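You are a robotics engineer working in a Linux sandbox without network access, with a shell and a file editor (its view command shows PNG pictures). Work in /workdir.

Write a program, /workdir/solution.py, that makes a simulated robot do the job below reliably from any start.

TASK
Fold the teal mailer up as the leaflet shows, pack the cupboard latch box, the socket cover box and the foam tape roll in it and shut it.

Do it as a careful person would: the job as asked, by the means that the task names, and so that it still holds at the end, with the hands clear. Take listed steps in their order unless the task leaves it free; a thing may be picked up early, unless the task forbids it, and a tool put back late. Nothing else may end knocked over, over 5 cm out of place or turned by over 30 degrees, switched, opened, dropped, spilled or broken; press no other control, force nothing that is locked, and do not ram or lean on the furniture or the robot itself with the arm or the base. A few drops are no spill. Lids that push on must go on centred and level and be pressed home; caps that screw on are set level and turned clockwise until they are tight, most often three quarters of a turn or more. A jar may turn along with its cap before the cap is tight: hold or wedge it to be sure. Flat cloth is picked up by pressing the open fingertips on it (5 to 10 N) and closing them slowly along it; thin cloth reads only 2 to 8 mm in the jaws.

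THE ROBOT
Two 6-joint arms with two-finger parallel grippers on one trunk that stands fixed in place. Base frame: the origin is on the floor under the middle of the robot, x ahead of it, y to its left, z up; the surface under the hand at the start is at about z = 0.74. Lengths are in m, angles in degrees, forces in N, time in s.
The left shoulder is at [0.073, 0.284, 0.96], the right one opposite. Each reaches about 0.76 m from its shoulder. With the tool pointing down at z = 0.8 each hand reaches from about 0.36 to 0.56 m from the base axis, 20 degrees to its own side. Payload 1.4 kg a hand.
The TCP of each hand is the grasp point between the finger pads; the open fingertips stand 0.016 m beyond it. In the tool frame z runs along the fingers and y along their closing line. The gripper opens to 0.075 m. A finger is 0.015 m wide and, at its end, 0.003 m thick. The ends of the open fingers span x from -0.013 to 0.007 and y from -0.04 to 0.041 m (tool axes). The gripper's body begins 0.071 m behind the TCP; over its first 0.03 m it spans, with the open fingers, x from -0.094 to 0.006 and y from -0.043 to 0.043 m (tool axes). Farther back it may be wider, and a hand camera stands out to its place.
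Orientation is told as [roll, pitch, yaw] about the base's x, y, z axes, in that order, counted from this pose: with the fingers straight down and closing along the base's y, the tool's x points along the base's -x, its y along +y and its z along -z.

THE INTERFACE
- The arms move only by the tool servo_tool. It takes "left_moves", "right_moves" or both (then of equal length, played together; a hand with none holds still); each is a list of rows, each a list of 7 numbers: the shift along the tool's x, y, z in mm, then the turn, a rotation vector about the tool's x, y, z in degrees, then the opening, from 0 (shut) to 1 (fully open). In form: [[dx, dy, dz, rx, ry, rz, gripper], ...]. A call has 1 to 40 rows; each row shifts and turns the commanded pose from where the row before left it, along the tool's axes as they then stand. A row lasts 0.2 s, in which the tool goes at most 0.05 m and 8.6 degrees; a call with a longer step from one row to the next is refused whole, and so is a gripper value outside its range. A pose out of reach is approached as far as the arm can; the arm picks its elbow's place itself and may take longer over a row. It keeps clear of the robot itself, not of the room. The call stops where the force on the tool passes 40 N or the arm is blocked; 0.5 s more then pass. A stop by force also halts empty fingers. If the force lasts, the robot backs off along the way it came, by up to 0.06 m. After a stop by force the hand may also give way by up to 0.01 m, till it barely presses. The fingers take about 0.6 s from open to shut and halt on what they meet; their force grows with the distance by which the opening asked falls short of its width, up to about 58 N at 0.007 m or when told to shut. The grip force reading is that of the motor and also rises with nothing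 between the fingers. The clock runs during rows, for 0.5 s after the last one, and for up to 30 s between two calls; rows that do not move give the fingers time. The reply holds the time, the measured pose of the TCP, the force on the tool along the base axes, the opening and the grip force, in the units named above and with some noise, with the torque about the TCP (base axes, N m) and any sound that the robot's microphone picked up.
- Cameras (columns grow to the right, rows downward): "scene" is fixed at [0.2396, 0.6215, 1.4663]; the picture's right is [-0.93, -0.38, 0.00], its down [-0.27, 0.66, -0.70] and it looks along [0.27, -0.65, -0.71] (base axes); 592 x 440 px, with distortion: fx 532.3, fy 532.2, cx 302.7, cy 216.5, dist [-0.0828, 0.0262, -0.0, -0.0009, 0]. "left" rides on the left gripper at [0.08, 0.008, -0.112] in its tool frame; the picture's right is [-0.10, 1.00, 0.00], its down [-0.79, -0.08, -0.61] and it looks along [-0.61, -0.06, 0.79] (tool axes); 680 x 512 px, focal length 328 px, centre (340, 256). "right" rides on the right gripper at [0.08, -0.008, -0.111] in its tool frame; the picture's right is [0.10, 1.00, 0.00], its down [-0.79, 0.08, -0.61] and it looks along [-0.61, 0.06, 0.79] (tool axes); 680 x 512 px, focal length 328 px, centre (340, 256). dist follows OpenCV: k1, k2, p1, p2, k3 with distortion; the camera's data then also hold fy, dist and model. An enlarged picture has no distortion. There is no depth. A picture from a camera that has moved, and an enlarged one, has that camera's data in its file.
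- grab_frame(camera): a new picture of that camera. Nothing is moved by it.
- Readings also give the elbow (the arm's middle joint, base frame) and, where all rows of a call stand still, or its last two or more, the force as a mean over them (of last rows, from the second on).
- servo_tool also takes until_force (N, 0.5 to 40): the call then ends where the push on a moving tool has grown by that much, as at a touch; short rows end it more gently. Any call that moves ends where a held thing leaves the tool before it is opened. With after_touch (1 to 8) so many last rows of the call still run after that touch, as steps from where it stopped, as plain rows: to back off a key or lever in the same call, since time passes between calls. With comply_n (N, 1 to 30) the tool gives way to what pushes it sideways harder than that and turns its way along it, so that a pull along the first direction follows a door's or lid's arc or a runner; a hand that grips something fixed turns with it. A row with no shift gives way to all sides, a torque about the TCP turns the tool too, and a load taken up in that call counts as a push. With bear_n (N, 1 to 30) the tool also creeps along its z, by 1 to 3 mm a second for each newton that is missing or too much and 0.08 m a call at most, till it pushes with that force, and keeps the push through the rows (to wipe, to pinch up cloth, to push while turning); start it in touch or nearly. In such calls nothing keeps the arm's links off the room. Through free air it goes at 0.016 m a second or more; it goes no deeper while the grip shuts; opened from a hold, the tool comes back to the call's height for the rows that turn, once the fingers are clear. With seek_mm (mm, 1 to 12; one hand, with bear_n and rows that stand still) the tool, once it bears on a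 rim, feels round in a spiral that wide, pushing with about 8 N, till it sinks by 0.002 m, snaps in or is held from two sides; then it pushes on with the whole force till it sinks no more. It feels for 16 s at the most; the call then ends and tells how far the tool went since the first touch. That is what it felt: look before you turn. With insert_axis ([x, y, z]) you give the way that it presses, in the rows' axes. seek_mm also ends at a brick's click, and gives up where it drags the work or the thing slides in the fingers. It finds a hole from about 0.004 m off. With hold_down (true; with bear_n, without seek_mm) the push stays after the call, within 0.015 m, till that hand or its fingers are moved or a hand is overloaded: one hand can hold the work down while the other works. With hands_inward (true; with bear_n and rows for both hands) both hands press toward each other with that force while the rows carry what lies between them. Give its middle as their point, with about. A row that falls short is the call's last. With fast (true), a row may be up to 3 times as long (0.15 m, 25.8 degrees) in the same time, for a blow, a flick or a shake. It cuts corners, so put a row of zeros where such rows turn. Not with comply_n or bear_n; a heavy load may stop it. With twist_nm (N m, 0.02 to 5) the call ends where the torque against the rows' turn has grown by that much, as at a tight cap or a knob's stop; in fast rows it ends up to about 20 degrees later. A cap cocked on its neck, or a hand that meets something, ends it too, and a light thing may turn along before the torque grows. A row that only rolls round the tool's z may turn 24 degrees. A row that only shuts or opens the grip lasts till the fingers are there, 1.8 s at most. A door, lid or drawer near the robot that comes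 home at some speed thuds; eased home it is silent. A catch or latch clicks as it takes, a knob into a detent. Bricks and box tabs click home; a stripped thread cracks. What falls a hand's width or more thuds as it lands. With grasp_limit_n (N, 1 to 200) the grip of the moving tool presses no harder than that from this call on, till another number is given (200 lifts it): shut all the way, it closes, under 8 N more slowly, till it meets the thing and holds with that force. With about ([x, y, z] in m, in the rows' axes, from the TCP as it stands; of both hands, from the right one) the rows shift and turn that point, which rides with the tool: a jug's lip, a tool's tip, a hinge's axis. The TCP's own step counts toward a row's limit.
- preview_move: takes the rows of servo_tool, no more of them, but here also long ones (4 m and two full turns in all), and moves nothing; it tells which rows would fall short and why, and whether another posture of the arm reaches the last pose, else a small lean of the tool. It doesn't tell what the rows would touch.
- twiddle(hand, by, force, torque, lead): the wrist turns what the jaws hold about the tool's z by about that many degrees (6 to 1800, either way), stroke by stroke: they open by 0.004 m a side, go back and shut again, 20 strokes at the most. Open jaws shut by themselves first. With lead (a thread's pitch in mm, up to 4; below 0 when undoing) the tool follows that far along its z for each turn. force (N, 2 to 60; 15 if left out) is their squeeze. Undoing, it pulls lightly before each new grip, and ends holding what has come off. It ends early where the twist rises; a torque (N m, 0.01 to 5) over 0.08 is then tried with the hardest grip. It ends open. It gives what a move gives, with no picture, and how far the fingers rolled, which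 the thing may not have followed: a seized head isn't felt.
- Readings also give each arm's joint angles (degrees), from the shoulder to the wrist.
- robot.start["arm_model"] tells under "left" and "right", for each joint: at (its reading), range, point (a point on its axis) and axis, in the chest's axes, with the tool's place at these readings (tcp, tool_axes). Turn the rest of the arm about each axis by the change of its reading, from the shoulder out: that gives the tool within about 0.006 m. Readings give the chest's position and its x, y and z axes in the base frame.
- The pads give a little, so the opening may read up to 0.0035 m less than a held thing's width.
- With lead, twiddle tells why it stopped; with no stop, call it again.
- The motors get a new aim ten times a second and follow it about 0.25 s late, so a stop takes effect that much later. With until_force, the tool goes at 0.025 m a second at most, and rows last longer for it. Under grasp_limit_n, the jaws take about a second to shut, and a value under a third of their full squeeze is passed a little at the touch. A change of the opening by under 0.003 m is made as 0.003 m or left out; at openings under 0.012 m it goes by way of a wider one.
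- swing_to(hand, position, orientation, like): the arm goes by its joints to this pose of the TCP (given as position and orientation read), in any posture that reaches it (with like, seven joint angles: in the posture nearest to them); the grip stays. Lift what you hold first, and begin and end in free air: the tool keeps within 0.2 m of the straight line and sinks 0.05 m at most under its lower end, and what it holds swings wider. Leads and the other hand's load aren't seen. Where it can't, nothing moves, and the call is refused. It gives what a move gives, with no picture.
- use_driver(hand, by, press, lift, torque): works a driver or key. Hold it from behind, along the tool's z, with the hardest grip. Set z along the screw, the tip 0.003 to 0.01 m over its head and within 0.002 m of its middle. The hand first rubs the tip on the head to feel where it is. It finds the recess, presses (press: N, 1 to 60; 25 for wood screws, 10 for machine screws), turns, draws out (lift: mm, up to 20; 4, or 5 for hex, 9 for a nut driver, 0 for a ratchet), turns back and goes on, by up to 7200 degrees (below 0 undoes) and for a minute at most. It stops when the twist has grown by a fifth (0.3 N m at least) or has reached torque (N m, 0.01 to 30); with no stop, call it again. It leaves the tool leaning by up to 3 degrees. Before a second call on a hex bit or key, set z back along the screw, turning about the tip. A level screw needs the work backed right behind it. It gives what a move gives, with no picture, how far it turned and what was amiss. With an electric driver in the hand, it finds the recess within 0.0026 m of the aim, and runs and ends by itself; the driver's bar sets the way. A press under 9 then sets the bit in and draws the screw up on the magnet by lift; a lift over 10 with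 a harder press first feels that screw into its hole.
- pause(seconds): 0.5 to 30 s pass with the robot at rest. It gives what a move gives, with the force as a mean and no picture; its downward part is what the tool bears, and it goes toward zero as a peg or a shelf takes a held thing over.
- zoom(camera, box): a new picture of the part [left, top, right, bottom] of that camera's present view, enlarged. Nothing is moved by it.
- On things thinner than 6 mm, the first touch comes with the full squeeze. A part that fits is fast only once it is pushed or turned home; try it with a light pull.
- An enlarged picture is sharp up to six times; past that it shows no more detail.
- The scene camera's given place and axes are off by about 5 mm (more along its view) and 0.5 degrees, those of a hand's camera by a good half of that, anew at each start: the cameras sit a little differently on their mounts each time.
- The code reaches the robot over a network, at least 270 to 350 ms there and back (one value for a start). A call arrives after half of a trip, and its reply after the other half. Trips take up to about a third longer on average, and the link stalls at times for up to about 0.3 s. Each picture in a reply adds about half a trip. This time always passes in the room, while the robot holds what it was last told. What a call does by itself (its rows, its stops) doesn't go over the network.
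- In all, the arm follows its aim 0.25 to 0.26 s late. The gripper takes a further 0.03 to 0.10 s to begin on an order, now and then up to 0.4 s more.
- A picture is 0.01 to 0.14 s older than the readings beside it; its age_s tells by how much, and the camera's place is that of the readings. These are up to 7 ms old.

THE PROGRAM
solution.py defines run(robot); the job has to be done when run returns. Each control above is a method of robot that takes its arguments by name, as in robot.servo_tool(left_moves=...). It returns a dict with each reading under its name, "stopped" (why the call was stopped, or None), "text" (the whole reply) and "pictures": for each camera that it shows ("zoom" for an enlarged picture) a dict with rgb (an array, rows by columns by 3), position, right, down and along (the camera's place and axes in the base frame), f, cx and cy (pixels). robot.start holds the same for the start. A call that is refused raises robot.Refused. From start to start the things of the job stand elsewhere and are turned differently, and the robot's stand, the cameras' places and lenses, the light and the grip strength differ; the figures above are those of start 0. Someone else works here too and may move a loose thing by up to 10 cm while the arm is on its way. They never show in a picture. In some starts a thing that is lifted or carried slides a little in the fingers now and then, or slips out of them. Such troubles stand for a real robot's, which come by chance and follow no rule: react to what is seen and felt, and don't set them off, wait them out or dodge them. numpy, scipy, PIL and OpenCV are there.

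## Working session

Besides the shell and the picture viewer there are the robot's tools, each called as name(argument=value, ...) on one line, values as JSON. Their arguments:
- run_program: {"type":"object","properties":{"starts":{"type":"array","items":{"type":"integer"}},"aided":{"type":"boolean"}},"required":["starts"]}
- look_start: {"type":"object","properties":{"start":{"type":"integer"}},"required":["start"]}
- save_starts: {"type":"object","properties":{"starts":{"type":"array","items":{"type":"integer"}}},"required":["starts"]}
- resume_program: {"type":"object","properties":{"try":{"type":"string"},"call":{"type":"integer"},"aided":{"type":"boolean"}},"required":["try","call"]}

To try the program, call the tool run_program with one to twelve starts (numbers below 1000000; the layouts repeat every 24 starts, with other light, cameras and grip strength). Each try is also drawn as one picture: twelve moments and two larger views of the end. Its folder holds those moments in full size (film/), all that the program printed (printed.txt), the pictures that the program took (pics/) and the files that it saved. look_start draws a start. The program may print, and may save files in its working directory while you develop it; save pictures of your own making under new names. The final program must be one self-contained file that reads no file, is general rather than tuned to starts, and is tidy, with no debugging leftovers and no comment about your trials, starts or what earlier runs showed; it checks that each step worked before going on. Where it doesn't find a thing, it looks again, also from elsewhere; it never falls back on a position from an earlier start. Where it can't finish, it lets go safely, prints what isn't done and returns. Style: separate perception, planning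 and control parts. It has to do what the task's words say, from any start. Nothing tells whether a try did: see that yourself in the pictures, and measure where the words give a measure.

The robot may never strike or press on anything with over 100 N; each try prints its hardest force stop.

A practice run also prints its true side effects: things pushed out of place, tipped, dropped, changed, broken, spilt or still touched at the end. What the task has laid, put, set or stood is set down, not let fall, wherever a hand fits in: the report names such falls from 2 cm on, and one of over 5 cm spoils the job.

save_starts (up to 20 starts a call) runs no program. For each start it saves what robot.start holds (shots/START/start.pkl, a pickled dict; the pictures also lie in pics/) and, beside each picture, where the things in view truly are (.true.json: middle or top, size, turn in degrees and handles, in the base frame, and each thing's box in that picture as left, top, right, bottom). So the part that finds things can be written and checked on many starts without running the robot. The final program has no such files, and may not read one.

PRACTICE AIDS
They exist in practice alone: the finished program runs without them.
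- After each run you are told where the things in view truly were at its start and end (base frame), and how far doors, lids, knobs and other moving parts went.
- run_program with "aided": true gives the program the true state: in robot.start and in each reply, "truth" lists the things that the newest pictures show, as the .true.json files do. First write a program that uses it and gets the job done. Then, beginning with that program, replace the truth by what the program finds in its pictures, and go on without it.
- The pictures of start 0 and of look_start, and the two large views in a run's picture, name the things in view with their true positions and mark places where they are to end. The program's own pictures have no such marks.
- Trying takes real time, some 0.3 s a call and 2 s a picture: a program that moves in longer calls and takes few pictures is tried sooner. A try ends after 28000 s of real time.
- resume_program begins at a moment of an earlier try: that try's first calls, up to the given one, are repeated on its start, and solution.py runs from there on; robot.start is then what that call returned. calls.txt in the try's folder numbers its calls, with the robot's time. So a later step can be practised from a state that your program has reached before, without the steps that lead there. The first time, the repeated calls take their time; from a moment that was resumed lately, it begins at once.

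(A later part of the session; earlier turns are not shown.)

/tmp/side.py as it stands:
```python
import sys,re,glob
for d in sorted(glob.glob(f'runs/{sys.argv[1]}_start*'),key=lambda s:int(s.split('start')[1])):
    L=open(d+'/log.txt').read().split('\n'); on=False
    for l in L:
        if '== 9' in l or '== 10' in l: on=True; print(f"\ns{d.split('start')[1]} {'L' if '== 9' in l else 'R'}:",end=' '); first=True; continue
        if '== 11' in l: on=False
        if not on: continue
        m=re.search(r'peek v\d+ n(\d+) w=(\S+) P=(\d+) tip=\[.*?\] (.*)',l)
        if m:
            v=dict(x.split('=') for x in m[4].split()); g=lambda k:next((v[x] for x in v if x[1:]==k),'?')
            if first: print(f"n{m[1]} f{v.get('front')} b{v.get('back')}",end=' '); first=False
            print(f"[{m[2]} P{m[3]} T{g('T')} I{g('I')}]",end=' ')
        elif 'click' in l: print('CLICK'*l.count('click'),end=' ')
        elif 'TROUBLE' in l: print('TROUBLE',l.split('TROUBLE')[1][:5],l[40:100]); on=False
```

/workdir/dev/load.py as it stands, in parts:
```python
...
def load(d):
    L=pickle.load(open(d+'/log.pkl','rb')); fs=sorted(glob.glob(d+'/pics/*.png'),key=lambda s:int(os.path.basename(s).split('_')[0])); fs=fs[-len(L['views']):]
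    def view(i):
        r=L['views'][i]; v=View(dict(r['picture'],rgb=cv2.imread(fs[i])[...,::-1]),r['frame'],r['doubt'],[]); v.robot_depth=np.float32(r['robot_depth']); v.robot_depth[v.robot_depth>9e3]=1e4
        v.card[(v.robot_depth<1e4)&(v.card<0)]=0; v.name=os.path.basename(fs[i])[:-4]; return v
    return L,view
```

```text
truly, at the start (base frame, m): teal mailer middle [0.361, -0.027, 0.741], turned -92.0 degrees; cupboard latch box middle [0.329, 0.377, 0.749], turned -160.0 degrees; teal mailer inside top [0.365, -0.027, 0.743], turned -92.0 degrees; socket cover box middle [0.497, -0.34, 0.748], turned -46.0 degrees; foam tape roll middle [0.24, -0.242, 0.748], turned -127.0 degrees; teal mailer left outer wall middle [0.366, 0.103, 0.741], turned to -0.0 degrees (shut 90.0, open 0.0); teal mailer left front ear middle [0.276, 0.09, 0.741], turned to -0.0 degrees (shut 90.0, open 0.0); teal mailer left wall top middle [0.367, 0.143, 0.741], turned to 0.0 degrees (shut 90.0, open 0.0); teal mailer left inner wall middle [0.368, 0.182, 0.741], turned to 0.0 degrees (shut 90.0, open 0.0); teal mailer left back ear middle [0.454, 0.084, 0.741], turned to 0.0 degrees (shut 90.0, open 0.0); teal mailer front wall middle [0.271, -0.024, 0.741], turned to -0.0 degrees (shut 90.0, open 0.0); teal mailer right front ear middle [0.268, -0.138, 0.741], turned to -0.0 degrees (shut 90.0, open 0.0); teal mailer right outer wall middle [0.356, -0.157, 0.741], turned to -0.0 degrees (shut 90.0, open 0.0); teal mailer right wall top middle [0.355, -0.197, 0.741], turned to 0.0 degrees (shut 90.0, open 0.0); teal mailer right inner wall middle [0.354, -0.236, 0.741], turned to 0.0 degrees (shut 90.0, open 0.0); teal mailer back wall middle [0.452, -0.03, 0.741], turned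 to -0.0 degrees (shut 90.0, open 0.0)
truly, at the end (base frame, m): teal mailer middle [0.408, 0.006, 0.741], turned -89.0 degrees; socket cover box middle [0.409, 0.003, 0.769], turned 92.0 degrees; foam tape roll middle [0.41, 0.005, 0.786], turned -34.0 degrees; teal mailer left wall top middle [0.407, 0.096, 0.815], turned to 83.5 degrees (shut 90.0, open 0.0); teal mailer right wall top middle [0.409, -0.084, 0.815], turned to 88.0 degrees (shut 90.0, open 0.0); teal mailer left front ear middle [0.377, 0.095, 0.777], turned to 90.0 degrees (shut 90.0, open 0.0); teal mailer left outer wall middle [0.407, 0.099, 0.778], turned to 89.7 degrees (shut 90.0, open 0.0); teal mailer right front ear middle [0.379, -0.085, 0.777], turned to 89.5 degrees (shut 90.0, open 0.0); teal mailer left inner wall middle [0.407, 0.092, 0.779], turned to 95.9 degrees (shut 90.0, open 0.0); teal mailer right outer wall middle [0.409, -0.088, 0.778], turned to 89.6 degrees (shut 90.0, open 0.0); teal mailer left lid wing middle [0.409, 0.084, 0.787], turned to 98.4 degrees (shut 90.0, open 0.0); teal mailer right inner wall middle [0.409, -0.08, 0.779], turned to 91.4 degrees (shut 90.0, open 0.0); teal mailer right lid wing middle [0.411, -0.072, 0.787], turned to 98.3 degrees (shut 90.0, open 0.0); teal mailer lid middle [0.408, 0.006, 0.813], turned to 90.1 degrees (shut 90.0, open 0.0); teal mailer tuck flap middle [0.357, 0.005, 0.779], turned to 89.6 degrees (shut 90.0, open 0.0); teal mailer front wall middle [0.354, 0.005, 0.778], turned to 89.3 degrees (shut 90.0, open 0.0)
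truly, parts that move: teal mailer left outer wall turns from 90 (shut) to 0 (open) degrees: -0 at the start, -0 to 90.3 on the way, 89.7 at the end; teal mailer left front ear turns from 90 (shut) to 0 (open) degrees: -0 at the start, -11.6 to 167.7 on the way, 90 at the end; teal mailer left wall top turns from 90 (shut) to 0 (open) degrees: 0 at the start, 0 to 84 on the way, 83.5 at the end; teal mailer left inner wall turns from 90 (shut) to 0 (open) degrees: 0 at the start, 0 to 111 on the way, 95.9 at the end; teal mailer left back ear turns from 90 (shut) to 0 (open) degrees: 0 at the start, -11 to 163.8 on the way, 90 at the end; teal mailer front wall turns from 90 (shut) to 0 (open) degrees: -0 at the start, -0 to 142.1 on the way, 89.3 at the end; teal mailer right front ear turns from 90 (shut) to 0 (open) degrees: -0 at the start, -11.6 to 162.2 on the way, 89.5 at the end; teal mailer right outer wall turns from 90 (shut) to 0 (open) degrees: -0 at the start, -0 to 90.2 on the way, 89.6 at the end
868 TROUBLE 498 stopped in row 1 (right hand): the force on the tool passed its limit at 40 N
1421 DONE

start 23: the program ran to its end; ended at 1751 s after 1228 calls; force stops 0; side effects: kit mailer is still touched; picture: runs/069_start23/film.png
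truly, at the start (base frame, m): teal mailer middle [0.397, -0.02, 0.741], turned -88.0 degrees; cupboard latch box middle [0.389, 0.371, 0.749], turned -125.0 degrees; teal mailer inside top [0.401, -0.02, 0.743], turned -88.0 degrees; socket cover box middle [0.255, -0.246, 0.748], turned 110.0 degrees; foam tape roll middle [0.523, -0.362, 0.748], turned 160.0 degrees; teal mailer right inner wall middle [0.404, -0.229, 0.741], turned to 0.0 degrees (shut 90.0, open 0.0); teal mailer right wall top middle [0.403, -0.19, 0.741], turned to 0.0 degrees (shut 90.0, open 0.0); teal mailer right front ear middle [0.312, -0.137, 0.741], turned to -0.0 degrees (shut 90.0, open 0.0); teal mailer right outer wall middle [0.402, -0.15, 0.741], turned to -0.0 degrees (shut 90.0, open 0.0); teal mailer left front ear middle [0.305, 0.091, 0.741], turned to -0.0 degrees (shut 90.0, open 0.0); teal mailer right back ear middle [0.49, -0.132, 0.741], turned to 0.0 degrees (shut 90.0, open 0.0); teal mailer front wall middle [0.307, -0.023, 0.741], turned to 0.0 degrees (shut 90.0, open 0.0); teal mailer left outer wall middle [0.393, 0.109, 0.741], turned to -0.0 degrees (shut 90.0, open 0.0); teal mailer left wall top middle [0.392, 0.149, 0.741], turned to 0.0 degrees (shut 90.0, open 0.0); teal mailer left inner wall middle [0.391, 0.188, 0.741], turned to 0.0 degrees (shut 90.0, open 0.0); teal mailer back wall middle [0.488, -0.018, 0.741], turned to -0.0 degrees (shut 90.0, open 0.0)
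truly, at the end (base frame, m): teal mailer middle [0.415, -0.002, 0.741], turned -91.0 degrees; cupboard latch box middle [0.389, 0.484, 0.749], turned -180.0 degrees; teal mailer inside top [0.419, -0.002, 0.743], turned -91.0 degrees; socket cover box middle [0.271, -0.444, 0.748], turned 0.0 degrees; foam tape roll middle [0.39, -0.442, 0.748], turned 160.0 degrees; teal mailer right back ear middle [0.444, -0.088, 0.777], turned to 102.1 degrees (shut 90.0, open 0.0); teal mailer right front ear middle [0.382, -0.088, 0.777], turned to 98.1 degrees (shut 90.0, open 0.0); teal mailer front wall middle [0.36, -0.001, 0.778], turned to 89.3 degrees (shut 90.0, open 0.0); teal mailer back wall middle [0.469, -0.003, 0.778], turned to 89.2 degrees (shut 90.0, open 0.0); teal mailer right outer wall middle [0.412, -0.132, 0.742], turned to 0.1 degrees (shut 90.0, open 0.0); teal mailer left lid wing middle [0.474, 0.106, 0.866], turned to 0.0 degrees (shut 90.0, open 0.0); teal mailer left wall top middle [0.417, 0.088, 0.814], turned to 93.9 degrees (shut 90.0, open 0.0); teal mailer left inner wall middle [0.417, 0.084, 0.778], turned to 85.6 degrees (shut 90.0, open 0.0); teal mailer lid middle [0.471, -0.003, 0.867], turned to -1.0 degrees (shut 90.0, open 0.0); teal mailer right wall top middle [0.411, -0.172, 0.742], turned to -0.1 degrees (shut 90.0, open 0.0); teal mailer left front ear middle [0.386, 0.089, 0.777], turned to 89.5 degrees (shut 90.0, open 0.0)
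truly, parts that move: teal mailer right inner wall turns from 90 (shut) to 0 (open) degrees: 0 at the start, 0 to 0 on the way, -0 at the end; teal mailer right wall top turns from 90 (shut) to 0 (open) degrees: 0 at the start, -0.1 to 0 on the way, -0.1 at the end; teal mailer right front ear turns from 90 (shut) to 0 (open) degrees: -0 at the start, -9 to 165.9 on the way, 98.1 at the end; teal mailer right outer wall turns from 90 (shut) to 0 (open) degrees: -0 at the start, -0 to 0.4 on the way, 0.1 at the end; teal mailer left front ear turns from 90 (shut) to 0 (open) degrees: -0 at the start, -9 to 166.6 on the way, 89.5 at the end; teal mailer right back ear turns from 90 (shut) to 0 (open) degrees: 0 at the start, -10.7 to 171.7 on the way, 102.1 at the end; teal mailer front wall turns from 90 (shut) to 0 (open) degrees: 0 at the start, 0 to 140.9 on the way, 89.3 at the end; teal mailer left outer wall turns from 90 (shut) to 0 (open) degrees: -0 at the start, -0 to 90.4 on the way, 89.6 at the end
1750 TROUBLE 1228 could not lock the left side wall
1750 FAILED in 9
```

```bash
cd /workdir; for r in runs/069_start*; do echo "$(basename $r): $(grep -iE 'click|thud|crack' $r/log.txt | sed 's/  ~//' | cut -c1-90 | tr '\n' '|')"; done; python3 /tmp/side.py 069 | cut -c1-420
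```

```text
069_start0: 752  490 heard: click, click|847  554 heard: click, click|
069_start11: 
069_start13: 929  593 heard: click, click|1047  668 heard: click, click|
069_start15: 
069_start16: 777  493 heard: click, click|878  561 heard: click, click|
069_start19: 805  506 heard: click, click|889  563 heard: click, click|
069_start21: 942  552 heard: click, click|1046  618 heard: click, click|
069_start23: 
069_start3: 923  594 heard: click, click|1072  699 heard: click, click|
069_start5: 856  508 heard: click, click|964  579 heard: click, click|
069_start7: 816  494 heard: click, click|926  568 heard: click, click|
069_start8: 884  509 heard: click, click|987  574 heard: click, click|

s0 L: TROUBLE  436  hand): the force on the tool passed its limit at 40 N

s0 R: n542 f88.2 b88.1 [18.4/7 P0 T75.1 I95.9] [22.0/22 P0 T69.2 I109.7] [9.7/6 P0 T72.6 I107.6] CLICKCLICK 
s3 L: n488 f85.3 b85.3 [21.0/7 P0 T87.9 I77.5] [75.0/75 P2 T50.3 I39.3] TROUBLE  501   hand): the force on the tool passed its limit at 40 N

s3 R: n637 f89.1 b88.0 [0.0/0 P0 T88.0 I91.4] [40.0/40 P0 T-0.1 I-0.1] [40.3/40 P6 T32.3 I23.3] [0.0/0 P0 T13.2 I8.7] [12.3/12 P0 T19.5 I12.6] [2.5/0 P1 T11.0 I5.2] [30.5/30 P0 T12.8 I8.2] [59.7/60 P2 T16.9 I10.4] [18.7/7 P0 T76.6 I93.4] [23.0/23 P0 T77.8 I88.4] [9.0/6 P0 T69.5 I110.5] [12.5/12 P0 T68.8 I107.4] [12.3/12 P26 T69.5 I107.5] [8.8/3 P26 T73.9 I106.3] CLICKCLICK 
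s5 L: n494 f85.2 b83.0 [9.0/7 P0 T68.9 I111.1] [12.2/12 P0 T69.4 I107.6] [12.2/12 P26 T69.6 I107.5] [8.5/3 P26 T70.7 I109.4] CLICKCLICK 
s5 R: n559 f88.2 b88.2 [17.7/7 P0 T71.4 I102.3] [22.0/22 P0 T69.2 I109.6] [9.8/6 P0 T69.9 I110.1] [12.9/12 P0 T69.1 I109.6] [12.9/12 P26 T69.5 I109.2] CLICKCLICK 
s7 L: TROUBLE  440  hand): the force on the tool passed its limit at 40 N

s7 R: n546 f88.3 b88.3 [16.6/7 P0 T69.5 I110.6] [21.0/21 P0 T69.3 I109.5] [8.8/6 P0 T68.4 I111.6] [12.2/12 P0 T69.2 I108.0] [12.2/12 P26 T69.5 I107.8] [8.6/3 P26 T75.9 I104.4] CLICKCLICK 
s8 L: n495 f85.2 b82.9 [8.9/7 P0 T69.4 I110.6] [12.0/12 P0 T69.2 I109.6] [12.0/12 P26 T69.5 I109.3] [8.6/3 P26 T72.4 I107.8] CLICKCLICK 
s8 R: n560 f88.4 b88.2 [9.0/7 P0 T69.2 I110.8] [12.2/12 P0 T69.2 I107.8] [12.2/12 P26 T69.0 I108.0] [8.6/3 P26 T75.7 I104.5] CLICKCLICK 
s11 L: TROUBLE  511  hand): the force on the tool passed its limit at 40 N

s13 L: TROUBLE  563  hand): the force on the tool passed its limit at 40 N

s13 R: n645 f88.3 b88.2 [19.5/7 P0 T71.8 I101.0] [45.1/45 P0 T78.2 I101.1] [9.1/7 P0 T78.9 I101.3] CLICKCLICK 
s15 L: n504 f84.3 b83.6 [9.0/7 P0 T69.4 I110.7] [74.9/75 P2 T47.8 I60.5] TROUBLE  517   hand): the force on the tool passed its limit at 40 N

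s16 L: n468 f85.3 b84.4 [16.1/7 P0 T69.7 I105.2] [19.9/20 P0 T69.3 I109.6] [9.5/6 P0 T68.4 I111.6] TROUBLE  478  hand): the force on the tool passed its limit at 40 N

s16 R: n549 f88.2 b88.2 [19.1/7 P0 T78.1 I92.2] [22.6/23 P0 T69.9 I106.1] [9.2/6 P0 T72.2 I108.0] CLICKCLICK 
s19 L: n492 f84.7 b82.3 [9.2/7 P0 T69.3 I110.7] [11.7/12 P0 T69.2 I109.7] [11.8/12 P26 T69.4 I109.5] [8.9/3 P26 T71.7 I108.4] CLICKCLICK 
s19 R: n557 f88.3 bNone [18.3/7 P0 T71.6 I102.2] [22.1/22 P0 T78.0 I101.3] CLICKCLICK 
s21 L: TROUBLE  498  hand): the force on the tool passed its limit at 40 N

s21 R: n604 f88.3 bNone [9.2/7 P0 T69.9 I110.1] [12.2/12 P0 T69.3 I109.5] [12.2/12 P26 T69.2 I109.5] [8.8/3 P26 T77.9 I102.4] CLICKCLICK 
s23 L: n502 f83.5 b81.7 [8.9/7 P0 T68.7 I111.3] [11.8/12 P0 T69.4 I108.0] [11.8/12 P26 T69.5 I108.0] [8.9/3 P26 T70.0 I110.0] [11.8/12 P26 T69.5 I109.4] [11.8/12 P0 T68.8 I110.0] [8.6/3 P0 T69.7 I110.3] [8.6/3 P18 T69.8 I110.2] [11.8/12 P28 T69.5 I109.2] [8.6/3 P28 T72.1 I108.1] [13.9/14 P28 T84.5 I95.8] [13.9/14 P0 T87.8 I92.1] [10.8/12 P0 T87.7 I92.1] [10.8/12 P26 T90.1 I90.2] [8.9/3 P26 T90.4 I90.1] [11.8/12 P26 T
```

```bash
cd /workdir; cat > /tmp/t.py <<'EOF'
import sys,pickle
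L=pickle.load(open(f'/workdir/runs/{sys.argv[1]}/log.pkl','rb'))
for n,c in L['calls'].items():
    if int(sys.argv[2])<=n<=int(sys.argv[3]):
        r=c['reply']; print(n,{k:v for k,v in r.items() if not k.startswith(('left_','right_','chest','text','time'))}, [l for l in r['text'].split('\n') if not l.startswith(('left_','right_','chest','time','left joints','right joints'))])
EOF
sed -n '/== 9/,$p' runs/069_start23/log.txt | grep -E "peek|~" | head -16 | cut -c1-150; python3 /tmp/t.py 069_start23 535 546; sed -n '/== 9/,$p' runs/069_start11/log.txt | grep -E "peek|~" | head -18 | cut -c1-150; grep -n -i click runs/069_start23/calls.txt runs/069_start11/calls.txt runs/069_start8/calls.txt | head; sed -n 538,546p runs/069_start23/calls.txt | cut -c1-200
```

```text
834   peek v112 n502 w=8.9/7 P=0 tip=[26. 90. 25.] LO=90.0 LT=68.7 LI=111.3 LFE=89.5 LBE=89.5 front=83.5 back=81.7
838   peek v113 n506 w=11.8/12 P=0 tip=[27. 89. 22.] LO=89.8 LT=69.4 LI=108.0 LFE=89.5 LBE=89.5 front=83.5 back=81.7
843   peek v114 n510 w=11.8/12 P=26 tip=[20. 93. 13.] LO=90.0 LT=69.5 LI=108.0 LFE=89.5 LBE=89.5 front=83.5 back=81.7
846   peek v115 n514 w=8.9/3 P=26 tip=[20. 94. 13.] LO=90.0 LT=70.0 LI=110.0 LFE=89.5 LBE=89.5 front=83.5 back=81.7
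850   peek v116 n518 w=11.8/12 P=26 tip=[20. 92. 13.] LO=89.9 LT=69.5 LI=109.4 LFE=89.5 LBE=89.5 front=83.5 back=81.7
855   peek v117 n522 w=11.8/12 P=0 tip=[29. 89. 22.] LO=90.2 LT=68.8 LI=110.0 LFE=89.8 LBE=89.8 front=83.5 back=81.7
863   peek v118 n526 w=8.6/3 P=0 tip=[29. 91. 23.] LO=89.9 LT=69.7 LI=110.3 LFE=89.5 LBE=89.5 front=83.4 back=81.7
867   peek v119 n530 w=8.6/3 P=18 tip=[26. 91. 20.] LO=89.9 LT=69.8 LI=110.2 LFE=89.5 LBE=89.5 front=83.4 back=81.7
871   peek v120 n534 w=11.8/12 P=28 tip=[21. 93. 13.] LO=89.8 LT=69.5 LI=109.2 LFE=89.5 LBE=89.5 front=83.4 back=81.7
874   peek v121 n538 w=8.6/3 P=28 tip=[21. 94. 13.] LO=90.1 LT=72.1 LI=108.1 LFE=89.7 LBE=89.7 front=83.4 back=81.8
878   peek v122 n542 w=13.9/14 P=28 tip=[20. 92. 11.] LO=89.7 LT=84.5 LI=95.8 LFE=89.5 LBE=90.0 front=87.9 back=82.6
882   peek v123 n545 w=13.9/14 P=0 tip=[29. 88. 21.] LO=89.9 LT=87.8 LI=92.1 LFE=89.5 LBE=90.3 front=87.9 back=87.9
885   peek v124 n549 w=10.8/12 P=0 tip=[29. 89. 21.] LO=90.3 LT=87.7 LI=92.1 LFE=90.0 LBE=90.3 front=88.0 back=87.9
890   peek v125 n553 w=10.8/12 P=26 tip=[22. 93. 13.] LO=90.2 LT=90.1 LI=90.2 LFE=90.0 LBE=90.0 front=88.0 back=87.9
898   peek v126 n557 w=8.9/3 P=26 tip=[22. 93. 14.] LO=89.9 LT=90.4 LI=90.1 LFE=89.5 LBE=89.5 front=88.0 back=88.0
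902   peek v127 n561 w=11.8/12 P=26 tip=[23. 92. 13.] LO=89.6 LT=90.3 LI=89.1 LFE=89.5 LBE=89.5 front=88.0 back=88.0
536 {'stopped': None, "left joints allow a turn about the tool's z of": [150.0, -90.0]} []
538 {'stopped': None, "left joints allow a turn about the tool's z of": [150.0, -90.0]} []
540 {'stopped': None, "left joints allow a turn about the tool's z of": [150.0, -90.0]} []
542 {'stopped': None, "left joints allow a turn about the tool's z of": [150.0, -90.0]} []
545 {'stopped': None, "left joints allow a turn about the tool's z of": [70.0, -90.0]} []
867   ~ 511 stopped in row 1 (right hand): the force on the tool passed its limit at 40 N (the readings are from after the stop); the commanded pose i
898   peek v117 n527 w=9.0/7 P=0 tip=[23. 90. 23.] LO=89.9 LT=67.9 LI=112.0 LFE=89.5 LBE=89.9 front=84.9 back=79.9
903   peek v118 n531 w=12.3/12 P=0 tip=[22. 87. 22.] LO=90.0 LT=66.2 LI=110.4 LFE=89.6 LBE=90.3 front=84.9 back=80.4
908   peek v119 n535 w=12.0/12 P=26 tip=[17. 94. 12.] LO=90.2 LT=69.1 LI=108.1 LFE=89.8 LBE=90.9 front=84.9 back=80.9
912   peek v120 n539 w=8.5/3 P=26 tip=[18. 95. 12.] LO=90.1 LT=69.6 LI=110.4 LFE=89.7 LBE=89.7 front=84.9 back=81.4
916   peek v121 n543 w=11.5/12 P=26 tip=[17. 94. 12.] LO=89.8 LT=69.5 LI=109.3 LFE=89.5 LBE=89.5 front=84.9 back=81.5
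920   peek v122 n547 w=11.8/12 P=0 tip=[24. 88. 22.] LO=89.9 LT=69.2 LI=109.6 LFE=89.6 LBE=89.7 front=84.9 back=81.6
924   peek v123 n551 w=8.5/3 P=0 tip=[24. 90. 22.] LO=90.0 LT=69.0 LI=111.0 LFE=89.6 LBE=89.6 front=84.9 back=81.6
928   peek v124 n555 w=8.5/3 P=18 tip=[23. 91. 19.] LO=90.0 LT=69.1 LI=111.0 LFE=89.5 LBE=89.5 front=84.8 back=81.6
933   peek v125 n559 w=11.8/12 P=28 tip=[18. 95. 11.] LO=89.9 LT=69.4 LI=109.5 LFE=89.5 LBE=89.6 front=84.8 back=81.6
936   peek v126 n563 w=8.5/3 P=28 tip=[18. 95. 12.] LO=90.2 LT=71.2 LI=108.9 LFE=89.8 LBE=89.8 front=84.8 back=81.7
940   peek v127 n567 w=13.8/14 P=28 tip=[17. 93. 12.] LO=89.9 LT=69.5 LI=109.3 LFE=89.5 LBE=89.5 front=84.8 back=81.7
944   peek v128 n570 w=13.8/14 P=0 tip=[25. 87. 23.] LO=89.9 LT=69.3 LI=109.4 LFE=89.5 LBE=89.6 front=84.8 back=81.6
947   peek v129 n574 w=13.8/12 P=0 tip=[25. 87. 23.] LO=89.9 LT=69.3 LI=109.4 LFE=89.5 LBE=89.6 front=84.8 back=81.6
952   peek v130 n578 w=13.8/12 P=26 tip=[19. 93. 12.] LO=89.9 LT=69.5 LI=109.2 LFE=89.5 LBE=89.5 front=84.8 back=81.6
956   peek v131 n582 w=8.5/3 P=26 tip=[20. 95. 13.] LO=90.3 LT=71.1 LI=109.0 LFE=89.9 LBE=89.9 front=84.8 back=81.7
959   peek v132 n586 w=11.8/12 P=26 tip=[20. 93. 13.] LO=89.9 LT=69.5 LI=109.3 LFE=89.5 LBE=89.5 front=84.8 back=81.7
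964   peek v133 n590 w=11.8/12 P=0 tip=[26. 87. 23.] LO=89.9 LT=69.3 LI=109.4 LFE=89.5 LBE=89.5 front=84.8 back=81.6
538 874.5 s servo_tool
539 874.9 s grab_frame
540 876.3 s servo_tool
541 876.6 s preview_move
542 878.0 s servo_tool
543 878.3 s grab_frame
544 878.8 s preview_move
545 881.6 s servo_tool
546 881.9 s grab_frame
```

```bash
cd /workdir; for s in 23 11; do sed -n '/== 9/,$p' runs/069_start$s/log.txt | grep -E "look#|~|TROUBLE" | cut -c1-150; done; python3 - <<'EOF'
import pickle,re
for s in (23,11):
    L=pickle.load(open(f'/workdir/runs/069_start{s}/log.pkl','rb'))
    print(s,[ (n,l) for n,c in L['calls'].items() for l in c['reply']['text'].split('\n') if 'heard' in l or 'click' in l], {k for c in L['calls'].values() for k in c['reply']})
    T=L['truth']; print([k for k in T]); print(T['teal mailer left inner wall']); print(T['teal mailer'])
EOF
sed -n '/== 9/,$p' runs/069_start11/log.txt | grep -E "peek" | sed -n 17,45p | cut -c1-150
```

```text
745 look#35 n445 l2 0.2s [407.   1.   1.] back=82
756 look#36 n455 l2 0.2s [407.   1.   0.] front=84
762 look#37 n460 l1 0.1s [405.   1.   0.] 
781 look#38 n471 l3 2.1s [406.   0.   1.] LO=0 LI=13 ERR LI=7 LT=-5
796 look#39 n483 l2 0.2s [407.   1.   1.] back=82 ERR LT=-5 LI=5
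818 look#40 n496 l2 0.2s [407.   1.   1.] LO=38 ERR LI=4 LT=-6
996 look#41 n640 l3 2.7s [410.   1.   0.] LO=90 LT=92 LI=87 ERR LFE=10 LI=8 LBE=10
1189 look#42 n787 l4 3.9s [412.   1.   0.] LO=90 LT=94 LI=86 ERR LT=5 LFE=10 LBE=11
1378 look#43 n934 l4 4.2s [414.   0.  -0.] LO=90 LT=94 LI=86 ERR LT=5 LFE=10 LBE=11
1565 look#44 n1081 l4 5.0s [415.   1.  -1.] LO=90 LT=94 LI=86 ERR LT=4 LFE=10 LBE=11
1750 look#45 n1228 l4 3.8s [417.   0.  -1.] LO=90 LT=94 LI=86 ERR LT=6 LFE=10 LBE=11
1750 TROUBLE 1228 could not lock the left side wall
811 look#37 n469 l2 0.2s [410.   2.   0.] back=80
822 look#38 n479 l2 0.2s [409.   1.   0.] front=85
828 look#39 n484 l1 0.1s [407.   2.  -0.] 
842 look#40 n492 l2 0.4s [409.   1.   0.] LO=0 LI=12
855 look#41 n504 l2 0.2s [410.   2.   1.] back=80
867   ~ 511 stopped in row 1 (right hand): the force on the tool passed its limit at 40 N (the readings are from after the stop); the commanded pose i
867 TROUBLE 511 stopped in row 1 (right hand): the force on the tool passed its limit at 40 N
881 look#42 n520 l2 0.2s [410.  -1.   0.] LO=38 ERR LT=-5
1036 look#43 n662 l2 0.8s [411.  -4.  -1.] LO=51 LT=39 LI=67 ERR RBE=4 LI=-4 LFE=11 LBE=16
1230 look#44 n828 l5 6.0s [419. -13.  -4.] LO=90 LT=89 LI=90 ERR LT=6 LFE=11 LBE=13
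1243 look#45 n836 l1 0.1s [417. -13.  -4.]  ERR LT=6 LFE=11 LBE=11
1256 look#46 n846 l2 0.1s [407.   1.  -0.]  ERR LFE=11 LBE=12
1266 look#47 n851 r1 0.1s [408.  -2.  -1.]  ERR LFE=11
1428 look#48 n999 l3 2.8s [408.  -2.  -1.] LO=90 LT=92 LI=87 ERR LT=-10 LFE=11 LI=20 LBE=11
1585 look#49 n1143 l3 2.9s [409.  -2.  -1.] LO=90 LT=93 LI=87 ERR LT=-10 LFE=11 LI=20 LBE=11
1742 look#50 n1287 l3 2.6s [409.  -2.  -1.] LO=90 LT=93 LI=87 ERR LT=-11 LFE=11 LI=20 LBE=11
1742 TROUBLE 1287 could not lock the left side wall
23 [] {'right_elbow', 'right_grip_force', 'left_position', 'right_joint angles', 'left_torque', 'right_width', 'right_torque', "right joints allow a turn about the tool's z of", 'left_wrist_force', 'chest axes', "left joints allow a turn about the tool's z of", 'left_grip_force', 'right_orientation', 'chest position', 'left_width', 'left_mean force', 'time', 'right_mean force', 'right_wrist_force', 'stopped', 'left_orientation', 'right_position', 'left_elbow', 'text', 'left_joint angles'}
['teal mailer', 'cupboard latch box', 'teal mailer inside', 'socket cover box', 'foam tape roll', 'teal mailer right inner wall', 'teal mailer right wall top', 'teal mailer right front ear', 'teal mailer right outer wall', 'teal mailer left front ear', 'teal mailer right back ear', 'teal mailer front wall', 'teal mailer left outer wall', 'teal mailer left wall top', 'teal mailer left inner wall', 'teal mailer back wall', 'teal mailer left back ear', 'teal mailer lid', 'teal mailer left lid wing', 'teal mailer right lid wing', 'teal mailer tuck flap']
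{'name': 'teal mailer left inner wall', 'centre': [0.417, 0.084, 0.778], 'handles': [[0.417, 0.084, 0.75]], 'moves': 'turns', 'axis': [1.0, -0.02, 0.0], 'pivot': [0.417, 0.085, 0.814], 'now': 85.6, 'shut_open': [90.0, 0.0]}
{'name': 'teal mailer', 'centre': [0.415, -0.002, 0.741], 'size': [0.186, 0.108, 0.003], 'yaw': -91.0, 'tilt': 0, 'foot_top_z': [0.74, 0.743]}
11 [] {'right_elbow', 'right_grip_force', 'left_position', 'stopped in row 22 (right hand)', 'right_joint angles', 'left_torque', 'stopped in row 1 (right hand)', 'right_width', 'right_torque', "right joints allow a turn about the tool's z of", 'left_wrist_force', 'chest axes', 'stops so far', "left joints allow a turn about the tool's z of", 'left_grip_force', 'right_orientation', 'chest position', 'left_width', 'left_mean force', 'time', 'right_mean force', 'right_wrist_force', 'stopped', 'left_orientation', 'right_position', 'left_elbow', 'text', 'left_joint angles'}
['teal mailer', 'cupboard latch box', 'teal mailer inside', 'socket cover box', 'foam tape roll', 'teal mailer right wall top', 'teal mailer left front ear', 'teal mailer right inner wall', 'teal mailer right outer wall', 'teal mailer left outer wall', 'teal mailer right front ear', 'teal mailer left wall top', 'teal mailer front wall', 'teal mailer left inner wall', 'teal mailer right back ear', 'teal mailer left back ear', 'teal mailer right lid wing', 'teal mailer back wall', 'teal mailer lid', 'teal mailer left lid wing', 'teal mailer tuck flap']
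{'name': 'teal mailer left inner wall', 'centre': [0.41, 0.086, 0.778], 'handles': [[0.41, 0.085, 0.75]], 'moves': 'turns', 'axis': [1.0, -0.01, 0.0], 'pivot': [0.41, 0.087, 0.814], 'now': 86.6, 'shut_open': [90.0, 0.0]}
{'name': 'teal mailer', 'centre': [0.408, 0.0, 0.741], 'size': [0.186, 0.108, 0.003], 'yaw': -91.0, 'tilt': 0, 'foot_top_z': [0.74, 0.743]}
964   peek v133 n590 w=11.8/12 P=0 tip=[26. 87. 23.] LO=89.9 LT=69.3 LI=109.4 LFE=89.5 LBE=89.5 front=84.8 back=81.6
968   peek v134 n594 w=8.5/3 P=0 tip=[26. 89. 23.] LO=90.0 LT=69.1 LI=110.9 LFE=89.5 LBE=89.5 front=84.7 back=81.6
972   peek v135 n598 w=8.5/3 P=18 tip=[25. 91. 20.] LO=90.0 LT=69.1 LI=110.9 LFE=89.5 LBE=89.5 front=84.7 back=81.6
977   peek v136 n602 w=11.8/12 P=28 tip=[19. 94. 12.] LO=89.8 LT=69.7 LI=108.5 LFE=89.5 LBE=89.6 front=84.7 back=81.6
980   peek v137 n606 w=8.5/3 P=28 tip=[20. 95. 12.] LO=90.2 LT=70.3 LI=109.8 LFE=89.8 LBE=89.8 front=84.7 back=81.7
984   peek v138 n610 w=13.5/14 P=28 tip=[19. 92. 12.] LO=89.8 LT=69.5 LI=109.2 LFE=89.5 LBE=89.5 front=84.7 back=81.7
988   peek v139 n613 w=13.5/14 P=0 tip=[27. 86. 23.] LO=90.0 LT=69.2 LI=109.6 LFE=89.6 LBE=89.8 front=84.7 back=81.6
991   peek v140 n617 w=13.5/12 P=0 tip=[27. 86. 23.] LO=90.0 LT=69.2 LI=109.5 LFE=89.6 LBE=89.8 front=84.7 back=81.6
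996   peek v141 n621 w=13.8/12 P=26 tip=[20. 91. 13.] LO=89.9 LT=69.5 LI=109.2 LFE=89.5 LBE=89.5 front=84.7 back=81.6
1000   peek v142 n625 w=8.5/3 P=26 tip=[21. 94. 14.] LO=90.0 LT=70.0 LI=110.0 LFE=89.6 LBE=89.6 front=84.7 back=81.6
1004   peek v143 n629 w=11.5/12 P=26 tip=[21. 92. 13.] LO=89.8 LT=69.5 LI=109.3 LFE=89.5 LBE=89.5 front=84.7 back=81.7
1008   peek v144 n633 w=11.8/12 P=0 tip=[28. 87. 23.] LO=89.9 LT=68.4 LI=109.2 LFE=89.7 LBE=89.7 front=84.7 back=81.5
1012   peek v145 n637 w=8.5/3 P=0 tip=[28. 88. 23.] LO=90.0 LT=68.7 LI=111.3 LFE=89.5 LBE=89.5 front=84.6 back=81.5
1016   peek v146 n641 w=8.5/3 P=18 tip=[27. 90. 20.] LO=90.0 LT=68.7 LI=111.4 LFE=89.5 LBE=89.5 front=84.6 back=81.5
1020   peek v147 n645 w=12.0/12 P=28 tip=[21. 92. 13.] LO=89.8 LT=69.7 LI=107.6 LFE=89.5 LBE=89.6 front=84.6 back=81.5
1024   peek v148 n649 w=8.5/3 P=28 tip=[22. 94. 13.] LO=90.1 LT=70.5 LI=109.5 LFE=89.7 LBE=89.7 front=84.6 back=81.7
1027   peek v149 n653 w=13.8/14 P=28 tip=[21. 92. 12.] LO=89.9 LT=69.5 LI=109.4 LFE=89.5 LBE=89.5 front=84.6 back=81.7
1031   peek v150 n656 w=13.8/14 P=0 tip=[28. 86. 23.] LO=89.9 LT=69.3 LI=109.5 LFE=89.5 LBE=89.5 front=84.6 back=81.6
1053   peek v153 n668 w=23.2/7 P=0 tip=[46. 66. 69.] LO=92.3 LT=1.5 LI=117.6 LFE=113.4 LBE=114.1 front=83.7 back=84.2
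1056   peek v154 n672 w=29.0/27 P=0 tip=[49. 63. 65.] LO=91.6 LT=14.8 LI=111.7 LFE=104.0 LBE=107.5 front=83.4 back=84.5
1062   peek v155 n676 w=10.0/6 P=0 tip=[24. 79. 40.] LO=90.3 LT=60.0 LI=119.6 LFE=89.9 LBE=89.9 front=83.4 back=82.0
1067   peek v156 n680 w=11.0/12 P=0 tip=[30. 78. 31.] LO=90.3 LT=60.1 LI=119.3 LFE=89.9 LBE=90.0 front=83.4 back=82.0
1072   peek v157 n684 w=11.0/12 P=26 tip=[23. 83. 11.] LO=90.3 LT=61.2 LI=118.5 LFE=89.9 LBE=89.9 front=83.3 back=82.0
1075   peek v158 n688 w=9.0/3 P=26 tip=[23. 84. 11.] LO=90.3 LT=61.6 LI=118.2 LFE=89.9 LBE=89.9 front=83.3 back=82.0
1079   peek v159 n692 w=12.5/12 P=26 tip=[22. 84. 11.] LO=90.3 LT=59.4 LI=119.3 LFE=90.0 LBE=89.9 front=82.9 back=82.0
1084   peek v160 n696 w=12.3/12 P=0 tip=[27. 78. 17.] LO=90.3 LT=59.9 LI=119.1 LFE=90.0 LBE=89.9 front=82.9 back=81.9
1088   peek v161 n700 w=8.8/3 P=0 tip=[27. 79. 18.] LO=90.3 LT=60.7 LI=119.0 LFE=89.9 LBE=89.9 front=82.9 back=81.9
1092   peek v162 n704 w=8.8/3 P=18 tip=[25. 82. 14.] LO=90.3 LT=60.8 LI=118.9 LFE=89.9 LBE=89.9 front=82.9 back=81.9
1096   peek v163 n708 w=12.7/12 P=28 tip=[20. 85.  9.] LO=90.3 LT=60.9 LI=118.8 LFE=89.9 LBE=89.9 front=82.3 back=81.9
```

```bash
cd /workdir; sed -n '/== 9/,$p' runs/069_start11/log.txt | grep -E "peek" | sed -n 46,78p | cut -c1-150; cat runs/069_start23/pics/543_left.json; grep -rl -i "click" runs/069_start23 runs/069_start11 runs/069_start8 | head; grep -B4 "click" runs/069_start{0,19,13,3}/log.txt | cut -c1-170
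```

```text
1100   peek v164 n712 w=9.0/3 P=28 tip=[20. 85. 10.] LO=90.3 LT=61.3 LI=118.4 LFE=89.9 LBE=89.9 front=82.3 back=81.8
1104   peek v165 n716 w=14.0/14 P=28 tip=[20. 84.  9.] LO=90.3 LT=57.4 LI=119.6 LFE=89.9 LBE=89.9 front=82.0 back=81.7
1108   peek v166 n719 w=14.3/14 P=0 tip=[25. 78. 17.] LO=90.3 LT=58.1 LI=119.6 LFE=89.9 LBE=89.9 front=82.0 back=81.7
1111   peek v167 n723 w=18.2/18 P=0 tip=[24. 79. 21.] LO=90.2 LT=56.7 LI=118.9 LFE=89.8 LBE=89.8 front=82.0 back=81.6
1116   peek v168 n727 w=9.0/6 P=0 tip=[ 9. 83. 27.] LO=90.3 LT=60.4 LI=119.3 LFE=89.9 LBE=89.9 front=82.0 back=81.7
1121   peek v169 n731 w=12.3/12 P=0 tip=[28. 81. 25.] LO=90.3 LT=57.1 LI=119.2 LFE=89.9 LBE=89.9 front=82.0 back=81.6
1126   peek v170 n735 w=12.3/12 P=26 tip=[23. 87. 14.] LO=89.8 LT=69.7 LI=107.7 LFE=89.5 LBE=89.5 front=82.0 back=81.5
1130   peek v171 n739 w=8.8/3 P=26 tip=[23. 87. 16.] LO=89.9 LT=70.9 LI=109.2 LFE=89.5 LBE=89.5 front=82.0 back=81.7
1134   peek v172 n743 w=11.5/12 P=26 tip=[22. 86. 14.] LO=89.8 LT=69.4 LI=109.4 LFE=89.5 LBE=89.5 front=82.0 back=81.7
1139   peek v173 n747 w=11.8/12 P=0 tip=[29. 81. 24.] LO=89.9 LT=69.3 LI=109.6 LFE=89.5 LBE=89.5 front=82.0 back=81.7
1142   peek v174 n751 w=8.8/3 P=0 tip=[29. 82. 24.] LO=90.0 LT=68.4 LI=111.7 LFE=89.5 LBE=89.5 front=82.0 back=81.7
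1147   peek v175 n755 w=8.5/3 P=18 tip=[28. 84. 21.] LO=90.0 LT=68.3 LI=111.7 LFE=89.5 LBE=89.5 front=82.0 back=81.6
1151   peek v176 n759 w=12.0/12 P=28 tip=[22. 87. 13.] LO=89.9 LT=69.5 LI=107.9 LFE=89.5 LBE=89.7 front=82.0 back=81.6
1154   peek v177 n763 w=8.8/3 P=28 tip=[23. 88. 14.] LO=89.9 LT=71.2 LI=108.9 LFE=89.5 LBE=89.5 front=82.0 back=81.7
1158   peek v178 n767 w=13.5/14 P=28 tip=[22. 86. 13.] LO=89.8 LT=69.5 LI=109.2 LFE=89.5 LBE=89.5 front=82.0 back=81.7
1162   peek v179 n770 w=13.8/14 P=0 tip=[30. 80. 24.] LO=89.9 LT=69.3 LI=109.4 LFE=89.5 LBE=89.5 front=82.0 back=81.7
1165   peek v180 n774 w=13.8/12 P=0 tip=[30. 80. 24.] LO=89.9 LT=69.3 LI=109.4 LFE=89.5 LBE=89.5 front=82.0 back=81.7
1170   peek v181 n778 w=13.5/12 P=26 tip=[23. 86. 14.] LO=89.8 LT=69.5 LI=109.1 LFE=89.5 LBE=89.5 front=82.0 back=81.7
1174   peek v182 n782 w=8.8/3 P=26 tip=[25. 87. 16.] LO=90.0 LT=71.3 LI=108.8 LFE=89.5 LBE=89.5 front=82.0 back=81.7
1178   peek v183 n786 w=11.5/12 P=26 tip=[24. 86. 14.] LO=89.8 LT=81.7 LI=98.0 LFE=90.2 LBE=90.2 front=82.6 back=82.4
1182   peek v184 n790 w=11.8/12 P=0 tip=[30. 81. 22.] LO=90.3 LT=85.8 LI=94.3 LFE=90.1 LBE=90.2 front=88.0 back=87.9
1186   peek v185 n794 w=8.8/3 P=0 tip=[30. 82. 22.] LO=89.6 LT=86.7 LI=93.7 LFE=89.5 LBE=89.5 front=88.0 back=87.9
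1190   peek v186 n798 w=8.8/3 P=18 tip=[28. 85. 19.] LO=89.6 LT=86.7 LI=93.7 LFE=89.5 LBE=89.5 front=88.0 back=87.9
1195   peek v187 n802 w=11.8/12 P=28 tip=[23. 87. 12.] LO=89.6 LT=89.1 LI=91.3 LFE=89.5 LBE=89.5 front=88.0 back=87.9
1198   peek v188 n806 w=8.8/3 P=28 tip=[24. 87. 14.] LO=89.6 LT=89.6 LI=90.9 LFE=89.5 LBE=89.5 front=88.0 back=87.9
1202   peek v189 n810 w=13.8/14 P=28 tip=[22. 86. 12.] LO=89.6 LT=89.4 LI=90.0 LFE=89.5 LBE=89.5 front=88.0 back=88.0
1206   peek v190 n813 w=13.8/14 P=0 tip=[29. 80. 22.] LO=89.6 LT=89.4 LI=90.0 LFE=89.5 LBE=89.5 front=88.1 back=88.0
1282   peek v200 n861 w=9.0/7 P=0 tip=[26. 91. 29.] LO=90.1 LT=89.5 LI=90.9 LFE=89.7 LBE=89.7 front=89.7 back=88.2
1286   peek v201 n865 w=12.0/12 P=0 tip=[27. 89. 21.] LO=89.7 LT=88.2 LI=91.2 LFE=89.6 LBE=89.7 front=89.7 back=88.2
1291   peek v202 n869 w=12.0/12 P=26 tip=[22. 95. 14.] LO=89.8 LT=90.8 LI=89.5 LFE=89.6 LBE=89.7 front=89.7 back=88.2
1295   peek v203 n873 w=8.8/3 P=26 tip=[23. 97. 14.] LO=90.0 LT=91.1 LI=89.3 LFE=89.5 LBE=89.5 front=89.7 back=88.2
1299   peek v204 n877 w=11.8/12 P=26 tip=[23. 94. 14.] LO=89.6 LT=90.9 LI=88.5 LFE=89.5 LBE=89.5 front=89.7 back=88.2
1304   peek v205 n881 w=11.8/12 P=0 tip=[28. 91. 21.] LO=89.7 LT=90.9 LI=88.5 LFE=89.5 LBE=89.5 front=89.7 back=88.3
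runs/069_start23/ck_7.pkl
runs/069_start23/solution.py
runs/069_start23/ck_3.pkl
runs/069_start23/ck_8.pkl
runs/069_start23/ck_6.pkl
runs/069_start23/ck_2.pkl
runs/069_start23/ck_1.pkl
runs/069_start23/ck_9.pkl
runs/069_start23/ck_4.pkl
runs/069_start23/ck_5.pkl
runs/069_start0/log.txt-739   peek v106 n476 w=8.6/3 P=0 tip=[28. 90. 22.] LO=90.0 LT=68.8 LI=111.2 LFE=89.5 LBE=89.5 front=83.9 back=82.1
runs/069_start0/log.txt-744   peek v107 n480 w=8.6/3 P=18 tip=[26. 91. 20.] LO=90.0 LT=68.8 LI=111.2 LFE=89.5 LBE=89.5 front=83.9 back=82.1
runs/069_start0/log.txt-747   peek v108 n484 w=12.5/12 P=28 tip=[20. 93. 13.] LO=89.7 LT=69.8 LI=107.2 LFE=89.5 LBE=89.5 front=83.9 back=82.1
runs/069_start0/log.txt-751   peek v109 n488 w=8.6/3 P=28 tip=[21. 95. 13.] LO=89.9 LT=72.3 LI=107.8 LFE=89.5 LBE=89.5 front=83.9 back=82.1
runs/069_start0/log.txt:752   ~ 490 heard: click, click
--
runs/069_start0/log.txt-832   peek v118 n542 w=18.4/7 P=0 tip=[ 25. -83.  28.] RO=90.0 RT=75.1 RI=95.9 RFE=89.5 RBE=89.5 front=88.2 back=88.1
runs/069_start0/log.txt-836   peek v119 n546 w=22.0/22 P=0 tip=[ 26. -83.  25.] RO=89.9 RT=69.2 RI=109.7 RFE=89.5 RBE=89.5 front=88.2 back=88.1
runs/069_start0/log.txt-842   lag 550 r at [ 27. -92.  47.] short by [ 8. -2. 17.]
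runs/069_start0/log.txt-842   peek v120 n550 w=9.7/6 P=0 tip=[ 18. -90.  30.] RO=89.9 RT=72.6 RI=107.6 RFE=89.5 RBE=89.5 front=88.0 back=88.0
runs/069_start0/log.txt:847   ~ 554 heard: click, click
--
runs/069_start19/log.txt-795   peek v112 n496 w=11.7/12 P=0 tip=[27. 90. 21.] LO=89.9 LT=69.2 LI=109.7 LFE=89.5 LBE=89.5 front=84.7 back=82.3
runs/069_start19/log.txt-800   lag 500 l at [27. 89. 15.] short by [ 7. -4.  5.]
runs/069_start19/log.txt-800   peek v113 n500 w=11.8/12 P=26 tip=[20. 93. 11.] LO=89.9 LT=69.4 LI=109.5 LFE=89.5 LBE=89.5 front=84.7 back=82.3
runs/069_start19/log.txt-803   peek v114 n504 w=8.9/3 P=26 tip=[20. 93. 12.] LO=89.9 LT=71.7 LI=108.4 LFE=89.5 LBE=89.5 front=84.7 back=82.2
runs/069_start19/log.txt:805   ~ 506 heard: click, click
--
runs/069_start19/log.txt-864   lag 547 r at [ -12. -103.  134.] short by [-6. 10. -5.]
runs/069_start19/log.txt-867 look#42 n551 r2 0.4s [411.   0.   0.] RO=37 ERR RI=20 RT=-11
runs/069_start19/log.txt-884   peek v123 n557 w=18.3/7 P=0 tip=[ 23. -85.  26.] RO=89.9 RT=71.6 RI=102.2 RFE=89.5 RBE=89.5 front=88.3
runs/069_start19/log.txt-887   peek v124 n561 w=22.1/22 P=0 tip=[ 27. -85.  25.] RO=89.7 RT=78.0 RI=101.3 RFE=89.5 RBE=89.5 front=87.9
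runs/069_start19/log.txt:889   ~ 563 heard: click, click
--
runs/069_start13/log.txt-914   peek v128 n579 w=8.8/7 P=0 tip=[25. 90. 24.] LO=90.0 LT=69.0 LI=111.0 LFE=89.5 LBE=89.5 front=85.0 back=82.4 lid=-1.6
runs/069_start13/log.txt-919   peek v129 n583 w=11.8/12 P=0 tip=[27. 88. 22.] LO=89.8 LT=69.4 LI=108.0 LFE=89.5 LBE=89.5 front=85.0 back=82.4 lid=-1.6
runs/069_start13/log.txt-924   peek v130 n587 w=11.8/12 P=26 tip=[20. 90. 12.] LO=89.8 LT=69.7 LI=107.8 LFE=89.5 LBE=89.5 front=85.0 back=82.4 lid=-1.6
runs/069_start13/log.txt-927   peek v131 n591 w=8.8/3 P=26 tip=[20. 91. 14.] LO=90.0 LT=70.3 LI=109.8 LFE=89.6 LBE=89.6 front=84.9 back=82.3 lid=-1.6
runs/069_start13/log.txt:929   ~ 593 heard: click, click
--
runs/069_start13/log.txt-1011 SKIP lock
runs/069_start13/log.txt-1032 look#53 n657 r4 4.3s [405.  -2.   1.] RO=90 RT=78 RI=101 ERR RT=7 RFE=9
runs/069_start13/log.txt-1041   peek v145 n661 w=45.1/45 P=0 tip=[ 28. -87.  30.] RO=89.7 RT=78.2 RI=101.1 RFE=89.5 RBE=89.5 front=88.0 back=87.9
runs/069_start13/log.txt-1044   peek v146 n664 w=9.1/7 P=0 tip=[ 27. -91.  29.] RO=90.0 RT=78.9 RI=101.3 RFE=89.5 RBE=89.5 front=88.0 back=88.0
runs/069_start13/log.txt:1047   ~ 668 heard: click, click
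--
runs/069_start3/log.txt-918   lag 588 l at [27. 89. 15.] short by [13.  2.  6.]
runs/069_start3/log.txt-918   peek v134 n588 w=11.5/12 P=28 tip=[13. 87.  9.] LO=89.8 LT=69.5 LI=109.4 LFE=89.5 LBE=89.5 front=85.8 back=84.0
runs/069_start3/log.txt-922   lag 592 l at [27. 93. 15.] short by [13.  5.  7.]
runs/069_start3/log.txt-922   peek v135 n592 w=8.8/3 P=28 tip=[13. 88.  9.] LO=89.9 LT=72.1 LI=108.1 LFE=89.5 LBE=89.5 front=85.8 back=84.0
runs/069_start3/log.txt:923   ~ 594 heard: click, click
--
runs/069_start3/log.txt-1062   lag 689 r at [ 27. -89.  15.] short by [ -4.   0. -12.]
runs/069_start3/log.txt-1062   peek v160 n689 w=12.5/12 P=0 tip=[ 30. -89.  28.] RO=90.3 RT=68.8 RI=107.4 RFE=90.0 RBE=90.0 front=89.2 back=88.3
runs/069_start3/log.txt-1067   peek v161 n693 w=12.3/12 P=26 tip=[ 24. -91.  17.] RO=89.9 RT=69.5 RI=107.5 RFE=90.0 RBE=90.0 front=89.2 back=88.3
runs/069_start3/log.txt-1070   peek v162 n697 w=8.8/3 P=26 tip=[ 25. -95.  16.] RO=90.0 RT=73.9 RI=106.3 RFE=89.5 RBE=89.5 front=89.2 back=88.0
runs/069_start3/log.txt:1072   ~ 699 heard: click, clickcat: runs/069_start23/pics/543_left.json: No such file or directory
```

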